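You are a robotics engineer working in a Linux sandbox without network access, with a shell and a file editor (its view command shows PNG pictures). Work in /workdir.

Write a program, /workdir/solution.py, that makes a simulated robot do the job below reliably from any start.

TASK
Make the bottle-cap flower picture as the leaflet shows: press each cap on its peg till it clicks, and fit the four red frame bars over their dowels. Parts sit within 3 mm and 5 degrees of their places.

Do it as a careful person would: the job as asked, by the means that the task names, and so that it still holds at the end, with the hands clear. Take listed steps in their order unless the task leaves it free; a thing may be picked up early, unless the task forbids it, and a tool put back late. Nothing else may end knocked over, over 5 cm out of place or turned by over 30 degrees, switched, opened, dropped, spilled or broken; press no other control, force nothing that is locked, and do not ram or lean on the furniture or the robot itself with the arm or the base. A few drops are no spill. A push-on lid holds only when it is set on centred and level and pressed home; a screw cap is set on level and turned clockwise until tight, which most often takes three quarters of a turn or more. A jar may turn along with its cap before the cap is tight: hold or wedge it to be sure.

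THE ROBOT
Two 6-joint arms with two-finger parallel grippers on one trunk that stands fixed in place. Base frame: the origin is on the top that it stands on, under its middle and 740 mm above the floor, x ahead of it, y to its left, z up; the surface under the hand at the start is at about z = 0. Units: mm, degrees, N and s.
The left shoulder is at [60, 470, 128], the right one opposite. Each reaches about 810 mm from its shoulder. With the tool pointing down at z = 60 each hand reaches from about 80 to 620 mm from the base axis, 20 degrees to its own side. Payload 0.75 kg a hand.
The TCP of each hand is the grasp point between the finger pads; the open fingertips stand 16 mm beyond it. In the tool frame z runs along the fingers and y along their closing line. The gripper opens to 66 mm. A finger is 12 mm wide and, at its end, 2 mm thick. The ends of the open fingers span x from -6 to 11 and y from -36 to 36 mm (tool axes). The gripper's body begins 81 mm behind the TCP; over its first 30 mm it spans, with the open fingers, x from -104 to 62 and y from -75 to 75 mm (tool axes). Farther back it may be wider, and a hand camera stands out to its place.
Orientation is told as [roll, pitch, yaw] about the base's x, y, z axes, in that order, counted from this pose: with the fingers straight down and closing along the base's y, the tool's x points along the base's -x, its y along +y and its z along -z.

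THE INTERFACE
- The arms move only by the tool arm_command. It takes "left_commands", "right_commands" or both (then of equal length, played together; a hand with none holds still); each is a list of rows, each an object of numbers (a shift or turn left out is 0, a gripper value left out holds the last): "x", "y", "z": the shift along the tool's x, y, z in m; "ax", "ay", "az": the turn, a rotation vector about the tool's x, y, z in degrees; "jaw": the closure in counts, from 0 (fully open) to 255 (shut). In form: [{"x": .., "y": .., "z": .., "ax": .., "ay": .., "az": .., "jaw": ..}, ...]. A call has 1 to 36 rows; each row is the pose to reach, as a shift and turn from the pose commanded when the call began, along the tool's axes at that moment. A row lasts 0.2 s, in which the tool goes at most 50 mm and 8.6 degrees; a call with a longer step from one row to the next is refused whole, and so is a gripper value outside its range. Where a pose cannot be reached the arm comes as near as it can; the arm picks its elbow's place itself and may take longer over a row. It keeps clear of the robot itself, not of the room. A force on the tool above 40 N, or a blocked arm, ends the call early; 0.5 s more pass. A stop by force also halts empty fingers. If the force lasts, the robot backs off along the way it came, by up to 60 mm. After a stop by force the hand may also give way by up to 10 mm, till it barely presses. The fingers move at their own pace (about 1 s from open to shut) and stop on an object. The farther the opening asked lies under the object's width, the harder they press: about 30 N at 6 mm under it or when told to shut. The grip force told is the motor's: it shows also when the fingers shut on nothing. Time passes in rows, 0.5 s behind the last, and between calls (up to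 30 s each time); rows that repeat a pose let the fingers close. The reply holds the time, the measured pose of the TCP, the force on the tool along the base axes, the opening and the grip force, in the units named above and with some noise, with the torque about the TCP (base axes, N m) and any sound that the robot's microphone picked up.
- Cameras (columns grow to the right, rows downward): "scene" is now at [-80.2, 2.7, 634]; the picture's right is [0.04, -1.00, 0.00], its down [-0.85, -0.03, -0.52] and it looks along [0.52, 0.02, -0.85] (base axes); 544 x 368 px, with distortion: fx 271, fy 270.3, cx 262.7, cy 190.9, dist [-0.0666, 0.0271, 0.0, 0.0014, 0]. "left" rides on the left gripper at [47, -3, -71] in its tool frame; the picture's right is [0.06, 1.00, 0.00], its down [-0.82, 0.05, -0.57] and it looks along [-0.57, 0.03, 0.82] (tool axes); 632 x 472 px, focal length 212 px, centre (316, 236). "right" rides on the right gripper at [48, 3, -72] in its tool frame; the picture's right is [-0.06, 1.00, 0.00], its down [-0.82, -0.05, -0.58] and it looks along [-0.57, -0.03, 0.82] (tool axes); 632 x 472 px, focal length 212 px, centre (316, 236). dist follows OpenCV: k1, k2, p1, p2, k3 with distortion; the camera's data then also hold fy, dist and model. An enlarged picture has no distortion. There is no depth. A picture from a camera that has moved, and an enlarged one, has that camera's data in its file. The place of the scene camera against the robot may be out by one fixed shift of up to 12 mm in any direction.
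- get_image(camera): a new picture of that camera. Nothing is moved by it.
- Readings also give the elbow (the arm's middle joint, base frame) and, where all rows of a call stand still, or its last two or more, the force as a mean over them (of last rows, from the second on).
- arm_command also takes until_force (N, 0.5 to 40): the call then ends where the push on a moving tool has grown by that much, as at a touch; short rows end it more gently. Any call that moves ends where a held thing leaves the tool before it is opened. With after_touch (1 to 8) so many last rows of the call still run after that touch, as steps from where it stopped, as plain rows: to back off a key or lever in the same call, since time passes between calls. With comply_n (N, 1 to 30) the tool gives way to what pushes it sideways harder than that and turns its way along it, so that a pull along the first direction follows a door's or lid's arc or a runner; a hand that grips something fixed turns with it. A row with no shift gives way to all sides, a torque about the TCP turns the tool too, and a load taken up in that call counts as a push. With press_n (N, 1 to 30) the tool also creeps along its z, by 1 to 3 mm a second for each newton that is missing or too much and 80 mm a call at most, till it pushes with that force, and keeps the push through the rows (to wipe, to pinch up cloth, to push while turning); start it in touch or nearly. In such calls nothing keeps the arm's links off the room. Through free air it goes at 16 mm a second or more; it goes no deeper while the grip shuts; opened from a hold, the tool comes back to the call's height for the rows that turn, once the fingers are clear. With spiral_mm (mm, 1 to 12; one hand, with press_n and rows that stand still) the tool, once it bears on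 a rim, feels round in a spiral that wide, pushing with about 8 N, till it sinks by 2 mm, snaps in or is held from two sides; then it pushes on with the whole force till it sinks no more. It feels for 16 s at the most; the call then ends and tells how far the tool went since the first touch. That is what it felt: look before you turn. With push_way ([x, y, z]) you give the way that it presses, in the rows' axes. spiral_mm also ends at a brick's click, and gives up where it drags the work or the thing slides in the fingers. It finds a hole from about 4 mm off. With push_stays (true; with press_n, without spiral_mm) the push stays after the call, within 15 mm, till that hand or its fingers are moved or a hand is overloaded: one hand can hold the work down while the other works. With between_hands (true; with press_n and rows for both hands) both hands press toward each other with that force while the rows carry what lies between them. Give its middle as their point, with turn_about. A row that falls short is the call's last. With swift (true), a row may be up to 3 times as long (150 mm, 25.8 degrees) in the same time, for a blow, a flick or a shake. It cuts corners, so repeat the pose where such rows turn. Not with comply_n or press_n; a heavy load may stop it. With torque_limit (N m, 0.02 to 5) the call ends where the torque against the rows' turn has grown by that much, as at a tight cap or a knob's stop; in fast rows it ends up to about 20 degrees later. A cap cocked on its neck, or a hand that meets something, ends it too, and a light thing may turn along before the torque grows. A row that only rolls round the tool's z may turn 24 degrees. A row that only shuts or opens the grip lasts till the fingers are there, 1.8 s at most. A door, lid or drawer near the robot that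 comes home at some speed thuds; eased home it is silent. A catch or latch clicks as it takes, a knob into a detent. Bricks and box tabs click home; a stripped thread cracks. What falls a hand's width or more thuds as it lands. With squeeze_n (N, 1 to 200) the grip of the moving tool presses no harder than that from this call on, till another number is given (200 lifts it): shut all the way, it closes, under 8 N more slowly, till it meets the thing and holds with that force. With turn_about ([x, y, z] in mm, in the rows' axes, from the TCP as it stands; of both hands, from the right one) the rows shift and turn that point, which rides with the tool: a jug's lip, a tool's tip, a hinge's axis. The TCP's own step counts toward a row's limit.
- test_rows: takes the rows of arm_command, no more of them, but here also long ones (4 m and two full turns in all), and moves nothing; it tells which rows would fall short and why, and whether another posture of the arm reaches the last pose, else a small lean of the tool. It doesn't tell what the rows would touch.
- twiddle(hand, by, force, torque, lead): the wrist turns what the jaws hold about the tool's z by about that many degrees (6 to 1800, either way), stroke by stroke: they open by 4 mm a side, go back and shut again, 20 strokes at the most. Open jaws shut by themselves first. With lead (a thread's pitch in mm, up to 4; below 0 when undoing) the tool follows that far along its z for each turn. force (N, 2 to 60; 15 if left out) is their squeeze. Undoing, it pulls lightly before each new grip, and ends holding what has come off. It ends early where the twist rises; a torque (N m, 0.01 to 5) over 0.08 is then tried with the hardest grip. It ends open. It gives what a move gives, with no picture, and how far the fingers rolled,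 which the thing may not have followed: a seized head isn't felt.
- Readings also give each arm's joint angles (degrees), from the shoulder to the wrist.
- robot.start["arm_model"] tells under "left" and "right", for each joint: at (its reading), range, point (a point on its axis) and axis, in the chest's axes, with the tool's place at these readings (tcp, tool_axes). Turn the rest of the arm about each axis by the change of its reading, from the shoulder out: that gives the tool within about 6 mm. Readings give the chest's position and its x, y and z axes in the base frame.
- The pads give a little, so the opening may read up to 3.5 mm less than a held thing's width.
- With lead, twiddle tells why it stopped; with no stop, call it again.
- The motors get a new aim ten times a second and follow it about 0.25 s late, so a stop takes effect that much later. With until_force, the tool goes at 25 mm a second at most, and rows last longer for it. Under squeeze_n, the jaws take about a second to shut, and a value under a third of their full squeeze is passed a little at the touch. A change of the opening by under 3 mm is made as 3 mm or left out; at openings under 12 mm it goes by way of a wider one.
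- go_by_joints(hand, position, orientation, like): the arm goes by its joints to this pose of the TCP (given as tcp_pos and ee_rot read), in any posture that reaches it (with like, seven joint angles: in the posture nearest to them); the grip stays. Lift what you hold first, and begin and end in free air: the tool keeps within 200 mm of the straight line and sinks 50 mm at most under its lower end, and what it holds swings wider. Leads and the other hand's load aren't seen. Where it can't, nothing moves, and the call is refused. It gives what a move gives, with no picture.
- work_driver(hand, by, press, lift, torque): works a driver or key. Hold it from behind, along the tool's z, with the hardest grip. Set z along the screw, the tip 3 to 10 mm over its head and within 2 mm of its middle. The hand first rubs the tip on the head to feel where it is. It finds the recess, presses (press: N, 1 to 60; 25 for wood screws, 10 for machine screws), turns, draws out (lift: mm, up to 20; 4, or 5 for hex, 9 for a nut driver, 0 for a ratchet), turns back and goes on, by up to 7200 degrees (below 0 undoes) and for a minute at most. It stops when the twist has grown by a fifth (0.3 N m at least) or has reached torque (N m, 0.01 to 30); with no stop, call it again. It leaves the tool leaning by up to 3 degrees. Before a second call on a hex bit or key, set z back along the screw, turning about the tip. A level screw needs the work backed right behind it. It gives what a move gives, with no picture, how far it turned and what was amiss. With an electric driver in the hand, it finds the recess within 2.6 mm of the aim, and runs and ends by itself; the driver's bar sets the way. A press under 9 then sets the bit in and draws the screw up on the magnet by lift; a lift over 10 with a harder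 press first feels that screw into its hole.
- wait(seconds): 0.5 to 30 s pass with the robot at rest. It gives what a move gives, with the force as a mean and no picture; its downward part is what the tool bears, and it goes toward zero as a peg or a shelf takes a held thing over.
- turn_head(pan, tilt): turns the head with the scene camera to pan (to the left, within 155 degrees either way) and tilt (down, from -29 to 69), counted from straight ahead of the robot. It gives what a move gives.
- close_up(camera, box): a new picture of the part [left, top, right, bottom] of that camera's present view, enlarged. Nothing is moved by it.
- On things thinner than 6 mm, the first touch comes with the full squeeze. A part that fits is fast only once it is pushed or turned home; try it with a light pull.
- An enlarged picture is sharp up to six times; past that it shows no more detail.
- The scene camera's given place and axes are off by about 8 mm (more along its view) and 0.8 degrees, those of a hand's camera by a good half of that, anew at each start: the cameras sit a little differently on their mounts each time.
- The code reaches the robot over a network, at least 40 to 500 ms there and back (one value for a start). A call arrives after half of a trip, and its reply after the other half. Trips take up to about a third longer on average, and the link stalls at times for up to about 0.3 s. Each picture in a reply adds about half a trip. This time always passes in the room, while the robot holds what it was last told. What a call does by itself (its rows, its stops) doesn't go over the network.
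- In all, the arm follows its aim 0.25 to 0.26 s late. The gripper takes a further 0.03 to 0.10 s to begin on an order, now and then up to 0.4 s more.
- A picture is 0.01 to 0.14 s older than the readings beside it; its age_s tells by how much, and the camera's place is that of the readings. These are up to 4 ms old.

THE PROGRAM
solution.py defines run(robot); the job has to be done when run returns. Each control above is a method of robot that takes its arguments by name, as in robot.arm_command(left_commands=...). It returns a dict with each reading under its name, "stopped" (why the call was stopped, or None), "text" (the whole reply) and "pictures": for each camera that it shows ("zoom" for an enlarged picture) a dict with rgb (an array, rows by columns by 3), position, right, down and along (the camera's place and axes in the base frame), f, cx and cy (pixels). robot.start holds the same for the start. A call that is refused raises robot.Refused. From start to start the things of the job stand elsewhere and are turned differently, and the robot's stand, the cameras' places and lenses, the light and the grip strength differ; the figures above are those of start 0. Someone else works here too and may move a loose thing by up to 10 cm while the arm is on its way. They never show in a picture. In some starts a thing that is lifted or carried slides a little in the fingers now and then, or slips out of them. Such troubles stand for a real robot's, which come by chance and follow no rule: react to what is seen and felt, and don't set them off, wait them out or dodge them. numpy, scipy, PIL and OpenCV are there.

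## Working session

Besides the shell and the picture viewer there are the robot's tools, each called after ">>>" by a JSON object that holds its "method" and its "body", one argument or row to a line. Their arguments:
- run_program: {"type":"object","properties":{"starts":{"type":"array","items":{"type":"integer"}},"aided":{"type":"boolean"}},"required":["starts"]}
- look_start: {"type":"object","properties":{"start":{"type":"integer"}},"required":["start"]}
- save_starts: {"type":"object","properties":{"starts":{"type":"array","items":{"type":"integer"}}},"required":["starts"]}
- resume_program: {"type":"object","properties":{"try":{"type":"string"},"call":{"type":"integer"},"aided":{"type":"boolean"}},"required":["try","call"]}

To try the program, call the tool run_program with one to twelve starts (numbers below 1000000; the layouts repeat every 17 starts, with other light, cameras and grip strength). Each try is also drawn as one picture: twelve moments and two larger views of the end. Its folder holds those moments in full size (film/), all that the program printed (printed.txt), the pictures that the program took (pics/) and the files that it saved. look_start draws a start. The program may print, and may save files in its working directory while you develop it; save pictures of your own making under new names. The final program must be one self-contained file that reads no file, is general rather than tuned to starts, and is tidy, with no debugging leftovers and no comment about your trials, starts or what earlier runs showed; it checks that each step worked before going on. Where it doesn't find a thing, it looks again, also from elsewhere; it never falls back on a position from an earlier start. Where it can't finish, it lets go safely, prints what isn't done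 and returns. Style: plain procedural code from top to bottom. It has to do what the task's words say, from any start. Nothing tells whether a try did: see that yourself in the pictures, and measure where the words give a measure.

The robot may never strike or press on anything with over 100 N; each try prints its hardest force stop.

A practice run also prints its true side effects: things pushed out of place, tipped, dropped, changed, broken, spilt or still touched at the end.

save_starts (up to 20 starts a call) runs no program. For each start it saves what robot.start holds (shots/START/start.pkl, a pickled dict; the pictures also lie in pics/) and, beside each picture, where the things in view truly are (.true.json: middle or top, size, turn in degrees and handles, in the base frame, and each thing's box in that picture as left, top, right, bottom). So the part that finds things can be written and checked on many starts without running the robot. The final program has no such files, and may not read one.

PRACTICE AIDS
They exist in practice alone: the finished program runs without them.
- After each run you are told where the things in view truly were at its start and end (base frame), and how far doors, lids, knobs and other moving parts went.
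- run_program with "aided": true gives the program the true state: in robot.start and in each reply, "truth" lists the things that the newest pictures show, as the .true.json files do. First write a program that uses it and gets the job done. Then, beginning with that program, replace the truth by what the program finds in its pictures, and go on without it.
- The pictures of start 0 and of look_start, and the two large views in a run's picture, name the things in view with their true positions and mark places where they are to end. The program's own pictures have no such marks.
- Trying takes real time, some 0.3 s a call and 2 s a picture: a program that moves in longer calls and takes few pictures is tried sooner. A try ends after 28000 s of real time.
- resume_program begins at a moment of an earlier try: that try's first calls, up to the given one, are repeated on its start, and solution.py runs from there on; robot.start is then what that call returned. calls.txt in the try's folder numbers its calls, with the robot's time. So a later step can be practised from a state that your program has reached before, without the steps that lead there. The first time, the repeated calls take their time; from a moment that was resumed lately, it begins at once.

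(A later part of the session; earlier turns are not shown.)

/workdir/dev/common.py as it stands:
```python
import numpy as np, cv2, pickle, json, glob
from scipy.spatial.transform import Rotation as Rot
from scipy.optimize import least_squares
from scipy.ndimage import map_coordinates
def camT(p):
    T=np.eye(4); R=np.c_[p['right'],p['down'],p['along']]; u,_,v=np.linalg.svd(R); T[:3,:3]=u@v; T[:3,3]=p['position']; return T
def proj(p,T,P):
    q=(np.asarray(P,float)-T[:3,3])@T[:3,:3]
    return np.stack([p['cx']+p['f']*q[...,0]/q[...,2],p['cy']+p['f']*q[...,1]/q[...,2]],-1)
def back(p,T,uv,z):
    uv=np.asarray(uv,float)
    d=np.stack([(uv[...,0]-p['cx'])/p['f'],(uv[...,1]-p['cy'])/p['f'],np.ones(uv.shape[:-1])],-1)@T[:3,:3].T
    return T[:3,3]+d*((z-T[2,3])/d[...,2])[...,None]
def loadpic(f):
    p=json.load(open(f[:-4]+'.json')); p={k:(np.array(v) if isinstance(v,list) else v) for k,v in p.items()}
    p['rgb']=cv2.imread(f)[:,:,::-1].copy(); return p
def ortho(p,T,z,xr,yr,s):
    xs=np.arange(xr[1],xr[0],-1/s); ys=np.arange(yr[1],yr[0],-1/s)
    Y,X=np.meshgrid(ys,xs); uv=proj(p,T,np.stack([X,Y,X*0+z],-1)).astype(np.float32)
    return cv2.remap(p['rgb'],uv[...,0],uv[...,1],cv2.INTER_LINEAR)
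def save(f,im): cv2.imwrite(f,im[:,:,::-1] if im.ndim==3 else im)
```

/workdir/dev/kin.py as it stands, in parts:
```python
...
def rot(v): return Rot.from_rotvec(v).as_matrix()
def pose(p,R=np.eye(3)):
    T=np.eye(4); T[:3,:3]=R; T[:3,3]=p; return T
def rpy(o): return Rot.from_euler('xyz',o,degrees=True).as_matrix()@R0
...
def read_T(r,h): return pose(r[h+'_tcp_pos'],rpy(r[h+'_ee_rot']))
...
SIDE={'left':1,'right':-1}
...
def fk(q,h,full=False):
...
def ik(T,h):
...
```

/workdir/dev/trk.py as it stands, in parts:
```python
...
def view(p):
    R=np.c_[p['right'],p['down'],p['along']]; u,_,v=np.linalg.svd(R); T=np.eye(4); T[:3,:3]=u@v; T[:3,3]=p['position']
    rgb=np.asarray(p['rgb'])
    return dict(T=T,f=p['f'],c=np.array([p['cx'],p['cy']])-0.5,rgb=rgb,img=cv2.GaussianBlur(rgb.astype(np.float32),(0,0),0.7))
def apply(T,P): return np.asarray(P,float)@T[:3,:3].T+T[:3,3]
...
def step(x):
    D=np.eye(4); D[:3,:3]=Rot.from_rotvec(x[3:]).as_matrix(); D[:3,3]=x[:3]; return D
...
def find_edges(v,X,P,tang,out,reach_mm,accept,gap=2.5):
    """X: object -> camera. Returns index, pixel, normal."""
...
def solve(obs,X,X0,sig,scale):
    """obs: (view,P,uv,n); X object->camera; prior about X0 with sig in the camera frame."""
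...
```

View /workdir/v/a.png

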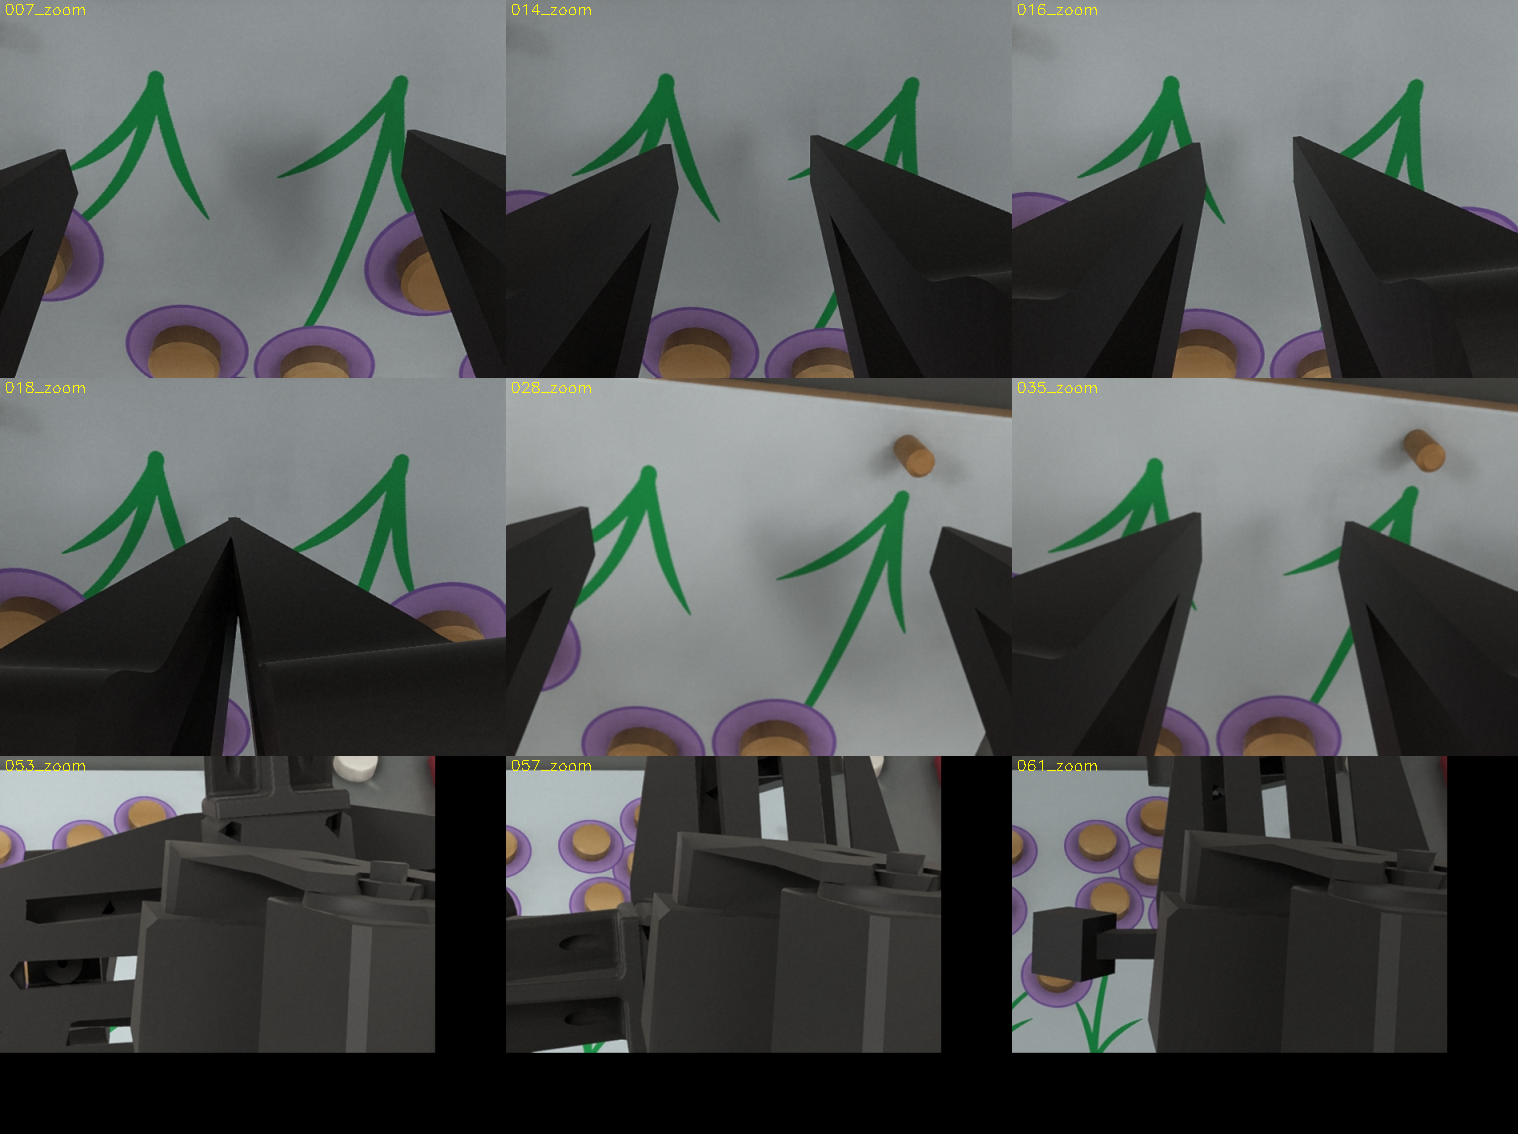

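View /workdir/v/b.png

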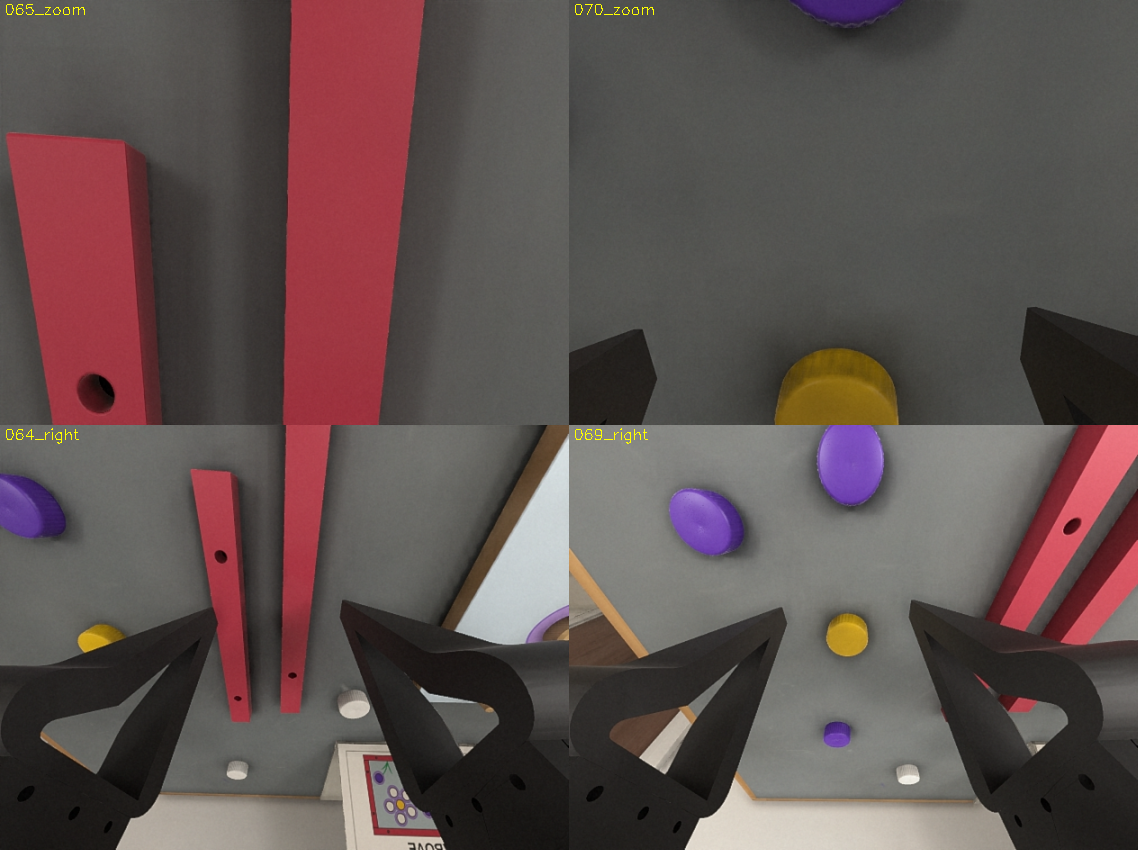

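```bash
cd /workdir/dev; cat > f1.py <<'E'
from common import *; from kin import *; import trk
np.set_printoptions(suppress=True,linewidth=200,precision=2)
L=pickle.load(open('../runs/006_start0/log.pkl','rb'))
def mount(h):
    return pose([47.5,-3*SIDE[h],-72],rot(np.radians([-28.05,-26.45,83.6] if h=='left' else [-26.9,-28.5,90.2])))
D=[(h,L[k-1][3][h+'_width'],trk.view(r['pictures']['zoom'])) for k,(tag,h,_,r) in enumerate(L) if tag=='fing']
D=[d for d in D if d[1]>10]
# hand-picked corners at the widest opening
pick={'right':np.array([[66,149],[78,193],[408,131],[401,175]])/.8,'left':(np.array([[589,507],[595,554],[943,527],[930,572]])-[506,378])/.8}
for h in SIDE:
    v=[d for d in D if d[0]==h][0][2]; M=mount(h); r=np.c_[(pick[h]-v['c'])/v['f'],np.ones(4)]@M[:3,:3].T
    for a,b in ((0,2),(1,3)):
        t=np.linalg.lstsq(np.c_[r[b],-r[a]],[0,66,0],rcond=None)[0]; print(h,M[:3,3]+t[0]*r[b],M[:3,3]+t[1]*r[a])
# model: A (+x inner corner), B (-x inner corner), O (+x outer corner), U (point up the outer edge), W (point up the inner -x edge)
g=np.array([5,0,16, -5,0,16, 5,2,16, 12,12,-4, -12,2,-4.])
def model(g,w):
    A,B,O,U,W=g.reshape(5,3); P=[];Tn=[];N=[]
    for s in (1,-1):
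        f=lambda p:np.array([p[0],s*(p[1]+w/2),p[2]])
        for a,b,n,k in ((A,B,[0,-s,0],10),(O,U,[1,0,.5],16),(B,W,[-.3,-s,0],16)):
            t=np.linspace(.12,.88,k)[:,None]; P.append(f(a)+t*(f(b)-f(a))); Tn.append(np.tile(f(b)-f(a),(k,1))/10); N.append(np.tile(n,(k,1)))
    return np.vstack(P),np.vstack(Tn),np.vstack(N).astype(float)
acc=lambda a,b:(a.max(-1)<75)&(b.sum(-1)>1.5*a.sum(-1))&(b.min(-1)>b.max(-1)*.75)
X={}
for h in SIDE:
    v=[d for d in D if d[0]==h][0][2]; P=np.array([[5,-33,16],[-5,-33,16],[5,33,16],[-5,33,16.]])
    r=least_squares(lambda t:(trk.pix(v,trk.apply(np.linalg.inv(pose(t)@mount(h)),P))-pick[h]).ravel(),np.zeros(3)); print(r.x,r.fun); X[h]=np.r_[r.x,0,0,0]
g0=g.copy()
for reach in (5,4,3,2,1,.6,.6):
    O=[]
    for h,w,v in D:
        P,Tn,N=model(g,w); O.append(trk.find_edges(v,np.linalg.inv(mount(h)@trk.step(np.r_[0,0,0,X[h][3:]]))@pose(-X[h][:3]),P,Tn,N,reach,acc))
    def f(x):
        R=[]
        for (h,w,v),(i,uv,n,_) in zip(D,O):
            y=x[15:21] if h=='left' else x[21:]
            P=model(x[:15],w)[0][i]; R.append(((trk.pix(v,trk.apply(np.linalg.inv(mount(h)@trk.step(np.r_[0,0,0,y[3:]]))@pose(-y[:3]),P))-uv)*n).sum(1))
        return np.r_[np.concatenate(R),100*(x[0]+x[3]),100*(x[2]+x[5]-32),100*(x[11]+4),100*(x[14]+4),10*(x[6]-x[0]),10*(x[8]-x[2]),x[18:21]*200,x[24:]*200,(x[:15]-g0)*.1,(x[0]-x[3]-10)*3]
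    r=least_squares(f,np.r_[g,X['left'],X['right']],loss='soft_l1',f_scale=.5); g=r.x[:15]; X={'left':r.x[15:21],'right':r.x[21:]}
    print(len(r.fun),np.median(abs(r.fun)),g,X['left']*[1,1,1,57,57,57],X['right']*[1,1,1,57,57,57])
ims=[]
for h,w,v in [D[0],D[4],D[6],D[9]]:
    im=v['rgb'].copy(); y=X[h]
    for p in trk.pix(v,trk.apply(np.linalg.inv(mount(h)@trk.step(np.r_[0,0,0,y[3:]]))@pose(-y[:3]),model(g,w)[0])): cv2.circle(im,tuple(np.round(p).astype(int)),1,(255,0,0),-1)
    ims.append(im[100:400])
save('../v/a.png',np.vstack([np.hstack(ims[:2]),np.hstack(ims[2:])]))
E
python3 f1.py
```

```text
left [ 7.1  33.98 14.81] [  7.15 -32.02  14.83]
left [-2.63 33.93 14.55] [ -2.57 -32.07  14.59]
right [ 5.59 29.99 17.67] [  5.73 -36.01  17.74]
right [-4.04 29.74 17.87] [ -4.25 -36.26  17.75]
[-2.23 -0.95  1.27] [-0.45 -0.25  0.59  0.68  0.21 -0.54 -0.34  0.15]
[-0.73  3.13 -1.8 ] [-0.64 -0.12  0.88 -0.07 -0.9  -1.16  0.76  1.41]
756 0.15635362151126986 [  4.94  -0.12  16.17  -4.94  -0.21  15.83   4.93   0.69  16.16   8.63  10.44  -4.   -11.74   1.77  -4.  ] [-2.94 -1.42  1.49  0.27  0.33  0.09] [-0.35  3.22 -0.85 -0.47  0.03  0.01]
747 0.14712914645804206 [  4.88  -0.1   16.17  -4.88  -0.19  15.83   4.87   1.67  16.17   9.    10.51  -4.   -11.85   1.81  -4.  ] [-2.95 -1.31  1.4   0.33  0.28  0.11] [-0.27  3.11 -1.05 -0.45  0.1   0.06]
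741 0.13242490330475798 [  4.91  -0.1   16.15  -4.91  -0.18  15.85   4.9    1.6   16.15   8.95  10.58  -4.   -11.85   1.79  -4.  ] [-2.96 -1.26  1.39  0.33  0.24  0.11] [-0.31  3.13 -1.09 -0.42  0.08  0.06]
736 0.12384954254549349 [  4.9   -0.1   16.15  -4.9   -0.19  15.85   4.89   1.6   16.15   8.94  10.64  -4.   -11.86   1.79  -4.  ] [-2.99 -1.29  1.39  0.34  0.26  0.11] [-0.28  3.17 -1.05 -0.45  0.07  0.05]
736 0.12564311783200247 [  4.9   -0.1   16.15  -4.9   -0.19  15.85   4.89   1.61  16.15   8.96  10.6   -4.   -11.84   1.78  -4.  ] [-2.95 -1.25  1.38  0.33  0.24  0.11] [-0.29  3.16 -1.08 -0.44  0.07  0.06]
737 0.12705212737275787 [  4.9   -0.1   16.15  -4.9   -0.19  15.85   4.89   1.61  16.15   8.95  10.63  -4.   -11.85   1.79  -4.  ] [-2.96 -1.27  1.39  0.33  0.25  0.11] [-0.27  3.19 -1.05 -0.46  0.05  0.05]
735 0.12217317009238252 [  4.9   -0.1   16.14  -4.9   -0.18  15.86   4.89   1.63  16.14   8.97  10.59  -4.   -11.82   1.78  -4.  ] [-2.95 -1.25  1.39  0.33  0.24  0.11] [-0.28  3.16 -1.07 -0.44  0.07  0.06]
```

View /workdir/v/a.png

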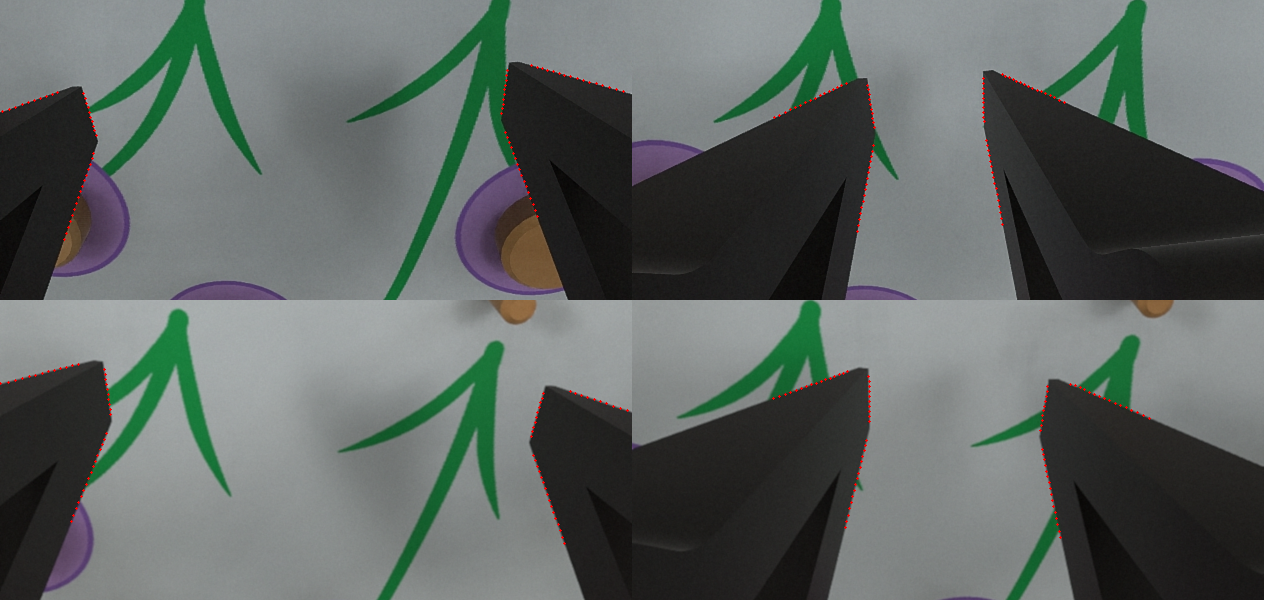

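```bash
cd /workdir/dev; cat > e3.py <<'E'
import pickle
LOG=[]
CMD={}
def torque(q,h):
    T,p,ax=fk(q,h,True); g=np.array([0,0,-1.])
    ms=[(2,0.8,p[1]*.3+p[2]*.7),(3,0.75,(p[2]+p[3])/2),(6,0.9,T[:3,3]-110*T[:3,2]-10*T[:3,0])]
    return np.array([sum(m*9.81e-3*np.cross(c-p[j],g)@ax[j] for k,m,c in ms if j<k) for j in range(6)])
def run(robot):
    def keep(tag,h,r):
        LOG.append((tag,h,CMD.get(h),dict(r))); return r
    def go(h,p,o):
        r=robot.go_by_joints(hand=h,position=list(map(float,p)),orientation=list(map(float,o))); CMD[h]=pose(p,rpy(o)); return keep('go',h,r)
    def rows(h,Ts,tag,**kw):
        I=np.linalg.inv(CMD[h]); out=[]
        for T in Ts:
            D=I@T; v=np.degrees(Rot.from_matrix(D[:3,:3]).as_rotvec())
            out.append(dict(x=D[0,3]/1e3,y=D[1,3]/1e3,z=D[2,3]/1e3,ax=v[0],ay=v[1],az=v[2]))
        r=robot.arm_command(**{h+'_commands':out},**kw); CMD[h]=Ts[-1]
        if r['stopped']: print('stopped',r['stopped'])
        return keep(tag,h,r)
    rng=np.random.default_rng(1)
    go('left',[330,400,260],[0,0,0])
    h='right'
    go(h,[350,-60,90],[0,0,50])
    for k in range(30): rows(h,[pose([0,0,-0.7])@CMD[h]],'down')
    for k in range(30): rows(h,[pose([0.7,0,0])@CMD[h]],'fwd')
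    for k in range(10): rows(h,[CMD[h]],'still')
    for k in range(20): rows(h,[pose([0,0.01,0])@CMD[h]],'tiny')
    band=np.radians([.3,.85,.5,.17,.22,.35]); comp=np.radians([0,1.25/8.3,.5/3.7,0,0,0])
    for mode in ('a','b','c'):
      for k in range(15):
        G=pose(np.array([350,-60,70])+rng.uniform(-4,4,3),rpy([0,0,50])); g=ik(G,h); sag=comp*torque(g,h)
        for it in range(4):
            q=ik(read_T(LOG[-1][3],h),h); d=g-q; s=np.clip(d/np.radians(.08),-1,1)
            c1=fk(g-sag+s*band,h); c0=fk(g-sag,h)
            if mode=='a': Ts=[c1]
            if mode=='b': Ts=[c1,c1,c1,c0]
            if mode=='c': Ts=[fk(q+d*u-sag+s*band,h) for u in (0,.33,.67,1,1,1)]+[c0]
            rows(h,Ts,(mode,it,G))
    pickle.dump(LOG,open('log.pkl','wb'))
E
cat kin.py e3.py > ../solution.py
cat > k8.py <<'E'
from common import *; from kin import *; import sys
np.set_printoptions(suppress=True,linewidth=200,precision=2)
L=pickle.load(open(sys.argv[1]+'/log.pkl','rb')); h='right'
for t in ('down','fwd','still','tiny'):
    E=np.array([np.array(r[h+'_tcp_pos'])-C[:3,3] for tag,_,C,r in L if tag==t]); print(t); print(E.T.round(1))
for m in 'abc':
    for it in range(4):
        E=np.array([np.array(r[h+'_tcp_pos'])-tag[2][:3,3] for tag,_,C,r in L if tag[:2]==(m,it)]); print(m,it,E.mean(0),E.std(0))
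E
```

```text
(no output)
```

>>> {"method": "run_program", "body": {
  "starts": [0]
}}

```text
start 0: the program ran to its end; ended at 350 s after 272 calls; force stops 0; side effects: none; picture: runs/007_start0/film.png
truly, at the start (base frame, mm): long frame bar middle [376.0, 196.0, 7.0], turned -1.0 degrees; long frame bar middle [320.0, -280.0, 7.0], turned -1.0 degrees; short frame bar middle [417.0, 378.0, 7.0], turned 97.0 degrees; short frame bar middle [400.0, -327.0, 7.0], turned -3.0 degrees; yellow bottle cap middle [407.0, -430.0, 7.0], turned -97.0 degrees; yellow bottle cap middle [506.0, 290.0, 7.0], turned -109.0 degrees; violet bottle cap middle [318.0, -427.0, 7.0], turned -2.0 degrees; violet bottle cap middle [222.0, 270.0, 7.0], turned 40.0 degrees; violet bottle cap middle [285.0, 250.0, 7.0], turned -93.0 degrees; violet bottle cap middle [340.0, -499.0, 7.0], turned -58.0 degrees; violet bottle cap middle [117.0, -327.0, 7.0], turned 17.0 degrees; white bottle cap middle [475.0, -222.0, 7.0], turned -1.0 degrees; white bottle cap middle [625.0, -354.0, 7.0], turned 30.0 degrees; white bottle cap middle [344.0, 310.0, 7.0], turned -132.0 degrees; white bottle cap middle [474.0, 479.0, 7.0], turned -78.0 degrees; white bottle cap middle [506.0, 77.0, 7.0], turned 180.0 degrees
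truly, at the end (base frame, mm): long frame bar middle [376.0, 196.0, 7.0], turned -1.0 degrees; long frame bar middle [320.0, -280.0, 7.0], turned -1.0 degrees; short frame bar middle [417.0, 378.0, 7.0], turned 97.0 degrees; short frame bar middle [400.0, -327.0, 7.0], turned -3.0 degrees; yellow bottle cap middle [407.0, -430.0, 7.0], turned -97.0 degrees; yellow bottle cap middle [506.0, 290.0, 7.0], turned -109.0 degrees; violet bottle cap middle [318.0, -427.0, 7.0], turned -2.0 degrees; violet bottle cap middle [222.0, 270.0, 7.0], turned 40.0 degrees; violet bottle cap middle [285.0, 250.0, 7.0], turned -93.0 degrees; violet bottle cap middle [340.0, -499.0, 7.0], turned -58.0 degrees; violet bottle cap middle [117.0, -327.0, 7.0], turned 17.0 degrees; white bottle cap middle [475.0, -222.0, 7.0], turned -1.0 degrees; white bottle cap middle [344.0, 310.0, 7.0], turned -132.0 degrees; white bottle cap middle [474.0, 479.0, 7.0], turned -78.0 degrees; white bottle cap middle [506.0, 77.0, 7.0], turned 180.0 degrees; white bottle cap middle [273.0, 484.0, 7.0], turned -138.0 degrees
```

```bash
cd /workdir/dev; python3 k8.py $(ls -d ../runs/* | tail -1)
```

```text
down
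[[ 1.4  1.3  1.6  1.4  1.2  1.1  0.7  0.7  0.7  0.9  0.9  0.8  0.7  0.8  0.8  0.7  0.7  0.7  0.4  0.3  0.3  0.1  0.2  0.2  0.  -0.3 -0.2 -0.1 -0.2  0. ]
 [-2.6 -2.6 -2.5 -2.6 -2.3 -2.3 -2.9 -2.9 -3.  -2.7 -2.6 -2.3 -2.3 -2.2 -2.3 -2.4 -2.2 -2.1 -2.4 -2.2 -2.3 -2.7 -2.5 -2.3 -2.7 -3.  -2.9 -2.5 -2.5 -2.3]
 [-5.5 -5.  -4.8 -4.4 -5.1 -4.6 -5.5 -5.3 -5.3 -5.  -4.5 -4.7 -4.3 -4.6 -4.5 -4.  -5.2 -4.9 -5.2 -5.4 -4.9 -5.3 -5.3 -4.8 -5.6 -6.5 -6.1 -5.9 -5.4 -5.6]]
fwd
[[ -0.6  -1.3  -1.9  -2.9  -3.6  -4.1  -4.9  -5.   -5.5  -5.7  -5.9  -6.   -5.9  -6.   -6.6  -6.3  -5.8  -6.4  -6.   -6.   -6.3  -6.3  -6.8  -6.6  -6.4  -6.3  -6.8  -6.8  -6.4  -7. ]
 [ -2.2  -2.1  -2.1  -2.3  -2.3  -2.3  -2.5  -2.1  -2.1  -2.9  -2.7  -2.4  -2.7  -2.7  -2.6  -2.6  -2.7  -2.7  -2.5  -3.   -3.2  -2.4  -2.4  -3.1  -2.7  -3.3  -3.3  -2.8  -3.4  -3.3]
 [ -6.   -6.1  -6.5  -7.5  -7.6  -8.5  -9.4  -9.6  -9.7  -9.8 -10.   -9.8  -9.9  -9.2  -9.1  -9.2  -9.   -8.9  -8.7  -8.8  -8.8  -8.8  -8.8  -9.3  -9.5  -9.6  -9.6 -10.2  -9.6  -9.5]]
still
[[-6.9 -6.7 -6.6 -6.7 -6.6 -6.5 -6.4 -6.4 -6.3 -6.2]
 [-3.3 -3.3 -3.2 -3.1 -3.1 -3.  -3.  -3.  -3.  -3. ]
 [-9.5 -9.5 -9.4 -9.4 -9.4 -9.4 -9.4 -9.4 -9.4 -9.4]]
tiny
[[-6.  -6.  -5.9 -5.8 -5.8 -5.7 -5.6 -5.6 -5.5 -5.5 -5.3 -5.3 -5.3 -5.2 -5.2 -5.1 -5.1 -5.1 -5.  -5. ]
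 [-2.8 -2.8 -2.8 -2.8 -2.8 -2.9 -2.9 -2.9 -2.9 -2.9 -3.  -3.  -3.  -3.  -3.  -3.1 -3.2 -3.2 -3.2 -3.2]
 [-9.3 -9.3 -9.3 -9.4 -9.4 -9.4 -9.4 -9.4 -9.5 -9.5 -9.5 -9.6 -9.6 -9.6 -9.6 -9.7 -9.7 -9.7 -9.8 -9.8]]
a 0 [-1.65 -0.6  -0.52] [0.83 0.76 0.79]
a 1 [-1.2  -0.26 -0.48] [0.74 0.89 0.66]
a 2 [-1.2  -0.56 -0.56] [0.69 0.68 0.6 ]
a 3 [-0.88 -0.43 -0.3 ] [0.53 0.95 0.62]
b 0 [-1.81 -0.78 -0.14] [0.86 0.65 0.8 ]
b 1 [-1.09 -0.67 -0.02] [0.65 0.66 0.71]
b 2 [-0.94 -0.51 -0.13] [0.72 0.77 0.65]
b 3 [-0.92 -0.59 -0.62] [0.72 0.61 1.07]
c 0 [-1.35 -0.79 -0.49] [0.36 0.63 0.56]
c 1 [-1.02 -0.8  -0.68] [0.57 0.79 0.81]
c 2 [-0.67 -0.43 -0.6 ] [0.43 0.61 0.54]
c 3 [-0.59 -0.41 -0.32] [0.26 0.66 0.55]
```

```bash
cd /workdir/dev; cat > k9.py <<'E'
from common import *; from kin import *; import sys
np.set_printoptions(suppress=True,linewidth=200,precision=2)
exec(open('e3.py').read().split('def run')[0])
for run in ('005_start1','007_start0','004_start0'):
  L=pickle.load(open(f'../runs/{run}/log.pkl','rb'))
  if run[:3]=='004': L=[('go',t[1],pose(t[2],rpy(t[3])),r) for t,r in L if t[0]=='go']
  for hh in SIDE:
    E=[];Tq=[];G=[];Q=[]
    for tag,h,C,r in L:
        if h!=hh or C is None or h+'_force' not in r or (tag=='go' and run[:3]!='004'): continue
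        q=ik(read_T(r,h),h); c=ik(C,h)
        if q is None or c is None: continue
        T,p,ax=fk(q,h,True); J=np.vstack([np.cross(ax,(T[:3,3]-p)/1e3).T,ax.T])
        E.append(q-c); Tq.append(J.T@np.r_[r[h+'_force'],r[h+'_moment']]); G.append(torque(q,h)); Q.append(q)
    if len(E)<9: continue
    E,Tq,G=map(np.array,(E,Tq,G)); print(run,hh,len(E))
    for j in range(6):
        A=np.c_[E[:,j],G[:,j],np.ones(len(E))] if j in (1,2) else np.c_[E[:,j],np.ones(len(E))]
        x=np.linalg.lstsq(A,Tq[:,j],rcond=None)[0]; print('  ',j,x,np.std(A@x-Tq[:,j]).round(3),np.std(Tq[:,j]).round(3), 'sag deg/tau',np.degrees(-(x[1]*G[:,j].mean()+x[2])/x[0]/G[:,j].mean()).round(4) if j in(1,2) else '')
E
python3 k9.py
```

```text
005_start1 left 20
   0 [30.1  -0.05] 0.252 0.284 sag deg/tau 
   1 [ 0.65  0.18 -1.17] 0.657 0.669 sag deg/tau -3.6902
   2 [153.41   0.55  -3.17] 1.378 1.825 sag deg/tau 0.1209
   3 [13.77 -0.  ] 0.163 0.173 sag deg/tau 
   4 [-39.88   0.14] 1.419 1.432 sag deg/tau 
   5 [13.44  0.01] 0.033 0.096 sag deg/tau 
005_start1 right 108
   0 [24.49  0.02] 0.291 0.312 sag deg/tau 
   1 [32.87  0.43 -4.02] 0.825 0.916 sag deg/tau 0.0983
   2 [155.45  -0.72   1.25] 1.122 1.688 sag deg/tau 0.1413
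   3 [ 9.74 -0.  ] 0.13 0.133 sag deg/tau 
   4 [ 7.73 -0.1 ] 1.175 1.175 sag deg/tau 
   5 [10.72  0.  ] 0.042 0.076 sag deg/tau 
007_start0 right 270
   0 [24.57 -0.03] 0.251 0.265 sag deg/tau 
   1 [  5.6    1.41 -11.77] 0.59 0.6 sag deg/tau 0.0195
   2 [114.22 -15.68  56.37] 0.93 1.371 sag deg/tau 0.2293
   3 [7.66 0.02] 0.115 0.115 sag deg/tau 
   4 [-76.75  -0.03] 0.861 0.927 sag deg/tau 
   5 [ 7.98 -0.01] 0.033 0.047 sag deg/tau 
004_start0 left 10
   0 [23.08  0.16] 0.15 0.172 sag deg/tau 
   1 [-11.41   0.16  -0.53] 0.386 0.525 sag deg/tau 0.4491
   2 [255.08   1.98  -9.6 ] 0.781 1.953 sag deg/tau 0.1375
   3 [20.49  0.09] 0.111 0.122 sag deg/tau 
   4 [-239.47    0.28] 1.396 1.575 sag deg/tau 
   5 [12.12  0.01] 0.034 0.074 sag deg/tau 
004_start0 right 12
   0 [52.97 -0.07] 0.372 0.412 sag deg/tau 
   1 [-24.58   0.12  -0.25] 0.456 0.55 sag deg/tau 0.2105
   2 [191.3   -8.27  28.99] 1.303 1.808 sag deg/tau 0.137
   3 [-18.54  -0.05] 0.144 0.151 sag deg/tau 
   4 [-8.22 -0.25] 1.432 1.433 sag deg/tau 
   5 [12.98 -0.01] 0.025 0.076 sag deg/tau 
```

```bash
cd /workdir/dev; cat > k10.py <<'E'
from common import *; from kin import *; import sys
np.set_printoptions(suppress=True,linewidth=200,precision=2)
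exec(open('e3.py').read().split('def run')[0])
for run in ('005_start1','007_start0'):
  L=pickle.load(open(f'../runs/{run}/log.pkl','rb'))
  for hh in SIDE:
    A=[];b=[];A2=[];b2=[]
    for tag,h,C,r in L:
        if h!=hh or C is None or h+'_force' not in r or tag=='go': continue
        q=ik(read_T(r,h),h); c=ik(C,h)
        if q is None or c is None: continue
        T,p,ax=fk(q,h,True); J=np.vstack([np.cross(ax,(T[:3,3]-p)/1e3).T,ax.T]); M=np.linalg.inv(J.T); g=torque(q,h)
        X=np.c_[M*(q-c),-(M*g)[:,1:3]]
        A.append(X[:3]); b.append(r[h+'_force']); A2.append(X[3:]); b2.append(r[h+'_moment'])
    if len(A)<9: continue
    for A_,b_ in ((A,b),(A2,b2)):
        A_=np.vstack(A_); b_=np.concatenate(b_); x=np.linalg.lstsq(A_,b_,rcond=None)[0]; print(run,hh,x,np.std(A_@x-b_).round(3),np.std(b_).round(3))
E
python3 k10.py
```

```text
005_start1 left [  35.67   99.52   46.38  218.59 -221.32   57.94    0.24    0.13] 1.885 4.469
005_start1 left [ 0.9   1.89 -1.66  9.04  0.19 10.16  0.02  0.02] 0.053 0.074
005_start1 right [  29.93   69.36   29.56  133.27 -194.01  -16.61    0.13    0.04] 2.409 3.668
005_start1 right [-4.6   0.09 -0.54  4.28  2.24  7.39  0.05  0.06] 0.049 0.06
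007_start0 right [ 27.59  85.82  54.39 229.64 -83.24   0.38   0.12   0.16] 1.534 2.899
007_start0 right [-5.67 -1.89  4.72  4.37 -1.66  6.22  0.31  0.42] 0.044 0.053
```

```bash
cd /workdir/dev; cat > k11.py <<'E'
from common import *; from kin import *; import sys
np.set_printoptions(suppress=True,linewidth=200,precision=2)
exec(open('e3.py').read().split('def run')[0])
for run in ('005_start1','007_start0'):
  L=pickle.load(open(f'../runs/{run}/log.pkl','rb'))
  for hh in SIDE:
   for wm in (1e-3,0.03,0.1,0.3):
    A=[];b=[]
    for tag,h,C,r in L:
        if h!=hh or C is None or h+'_force' not in r or tag=='go': continue
        q=ik(read_T(r,h),h); c=ik(C,h)
        if q is None or c is None: continue
        T,p,ax=fk(q,h,True); J=np.vstack([np.cross(ax,(T[:3,3]-p)/1e3).T,ax.T]); M=np.linalg.pinv(J[:3].T) if wm<.01 else np.linalg.solve(J@J.T+np.diag([0,0,0,1,1,1])/wm**2*.01,J); g=torque(q,h)
        X=np.c_[M*(q-c),-(M*g)[:,1:3]]
        A.append(X[:3]); b.append(r[h+'_force'])
    if len(A)<9: continue
    A_=np.vstack(A); b_=np.concatenate(b); x=np.linalg.lstsq(A_,b_,rcond=None)[0]; print(run,hh,wm,x,np.std(A_@x-b_).round(3),np.std(b_).round(3))
E
python3 k11.py
```

```text
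005_start1 left 0.001 [ 31.91 104.99 378.87  82.14 257.76   0.     0.21   0.85] 2.588 4.469
005_start1 left 0.03 [ 38.52 110.77 354.46  50.22 257.39 592.65   0.22   0.78] 2.531 4.469
005_start1 left 0.1 [ 35.26 137.47 218.17  37.72 259.86 114.72   0.29   0.41] 2.267 4.469
005_start1 left 0.3 [ 37.35 135.08  26.   -66.95 104.44  70.31   0.31  -0.03] 2.33 4.469
005_start1 right 0.001 [ 31.4  112.59 264.55  23.16 163.83   0.     0.26   0.65] 2.001 3.668
005_start1 right 0.03 [ 30.76 114.67 255.29  23.02 168.41 156.76   0.26   0.62] 1.963 3.668
005_start1 right 0.1 [ 30.09 123.25 191.25  17.13 188.45  26.52   0.28   0.45] 1.755 3.668
005_start1 right 0.3 [ 28.59  93.61  84.43  41.37 -55.57   4.37   0.2    0.18] 1.802 3.668
007_start0 right 0.001 [ 32.64 117.37 247.83  26.08 205.62  -0.     0.22   0.89] 1.767 2.899
007_start0 right 0.03 [ 30.95 122.61 236.09  32.92 215.75  33.76   0.23   0.85] 1.742 2.899
007_start0 right 0.1 [ 30.71 148.25 145.04  36.43 261.13   5.33   0.3    0.57] 1.619 2.899
007_start0 right 0.3 [ 28.17  95.25  57.38 110.09 -37.37   2.53   0.15   0.21] 1.668 2.899
```

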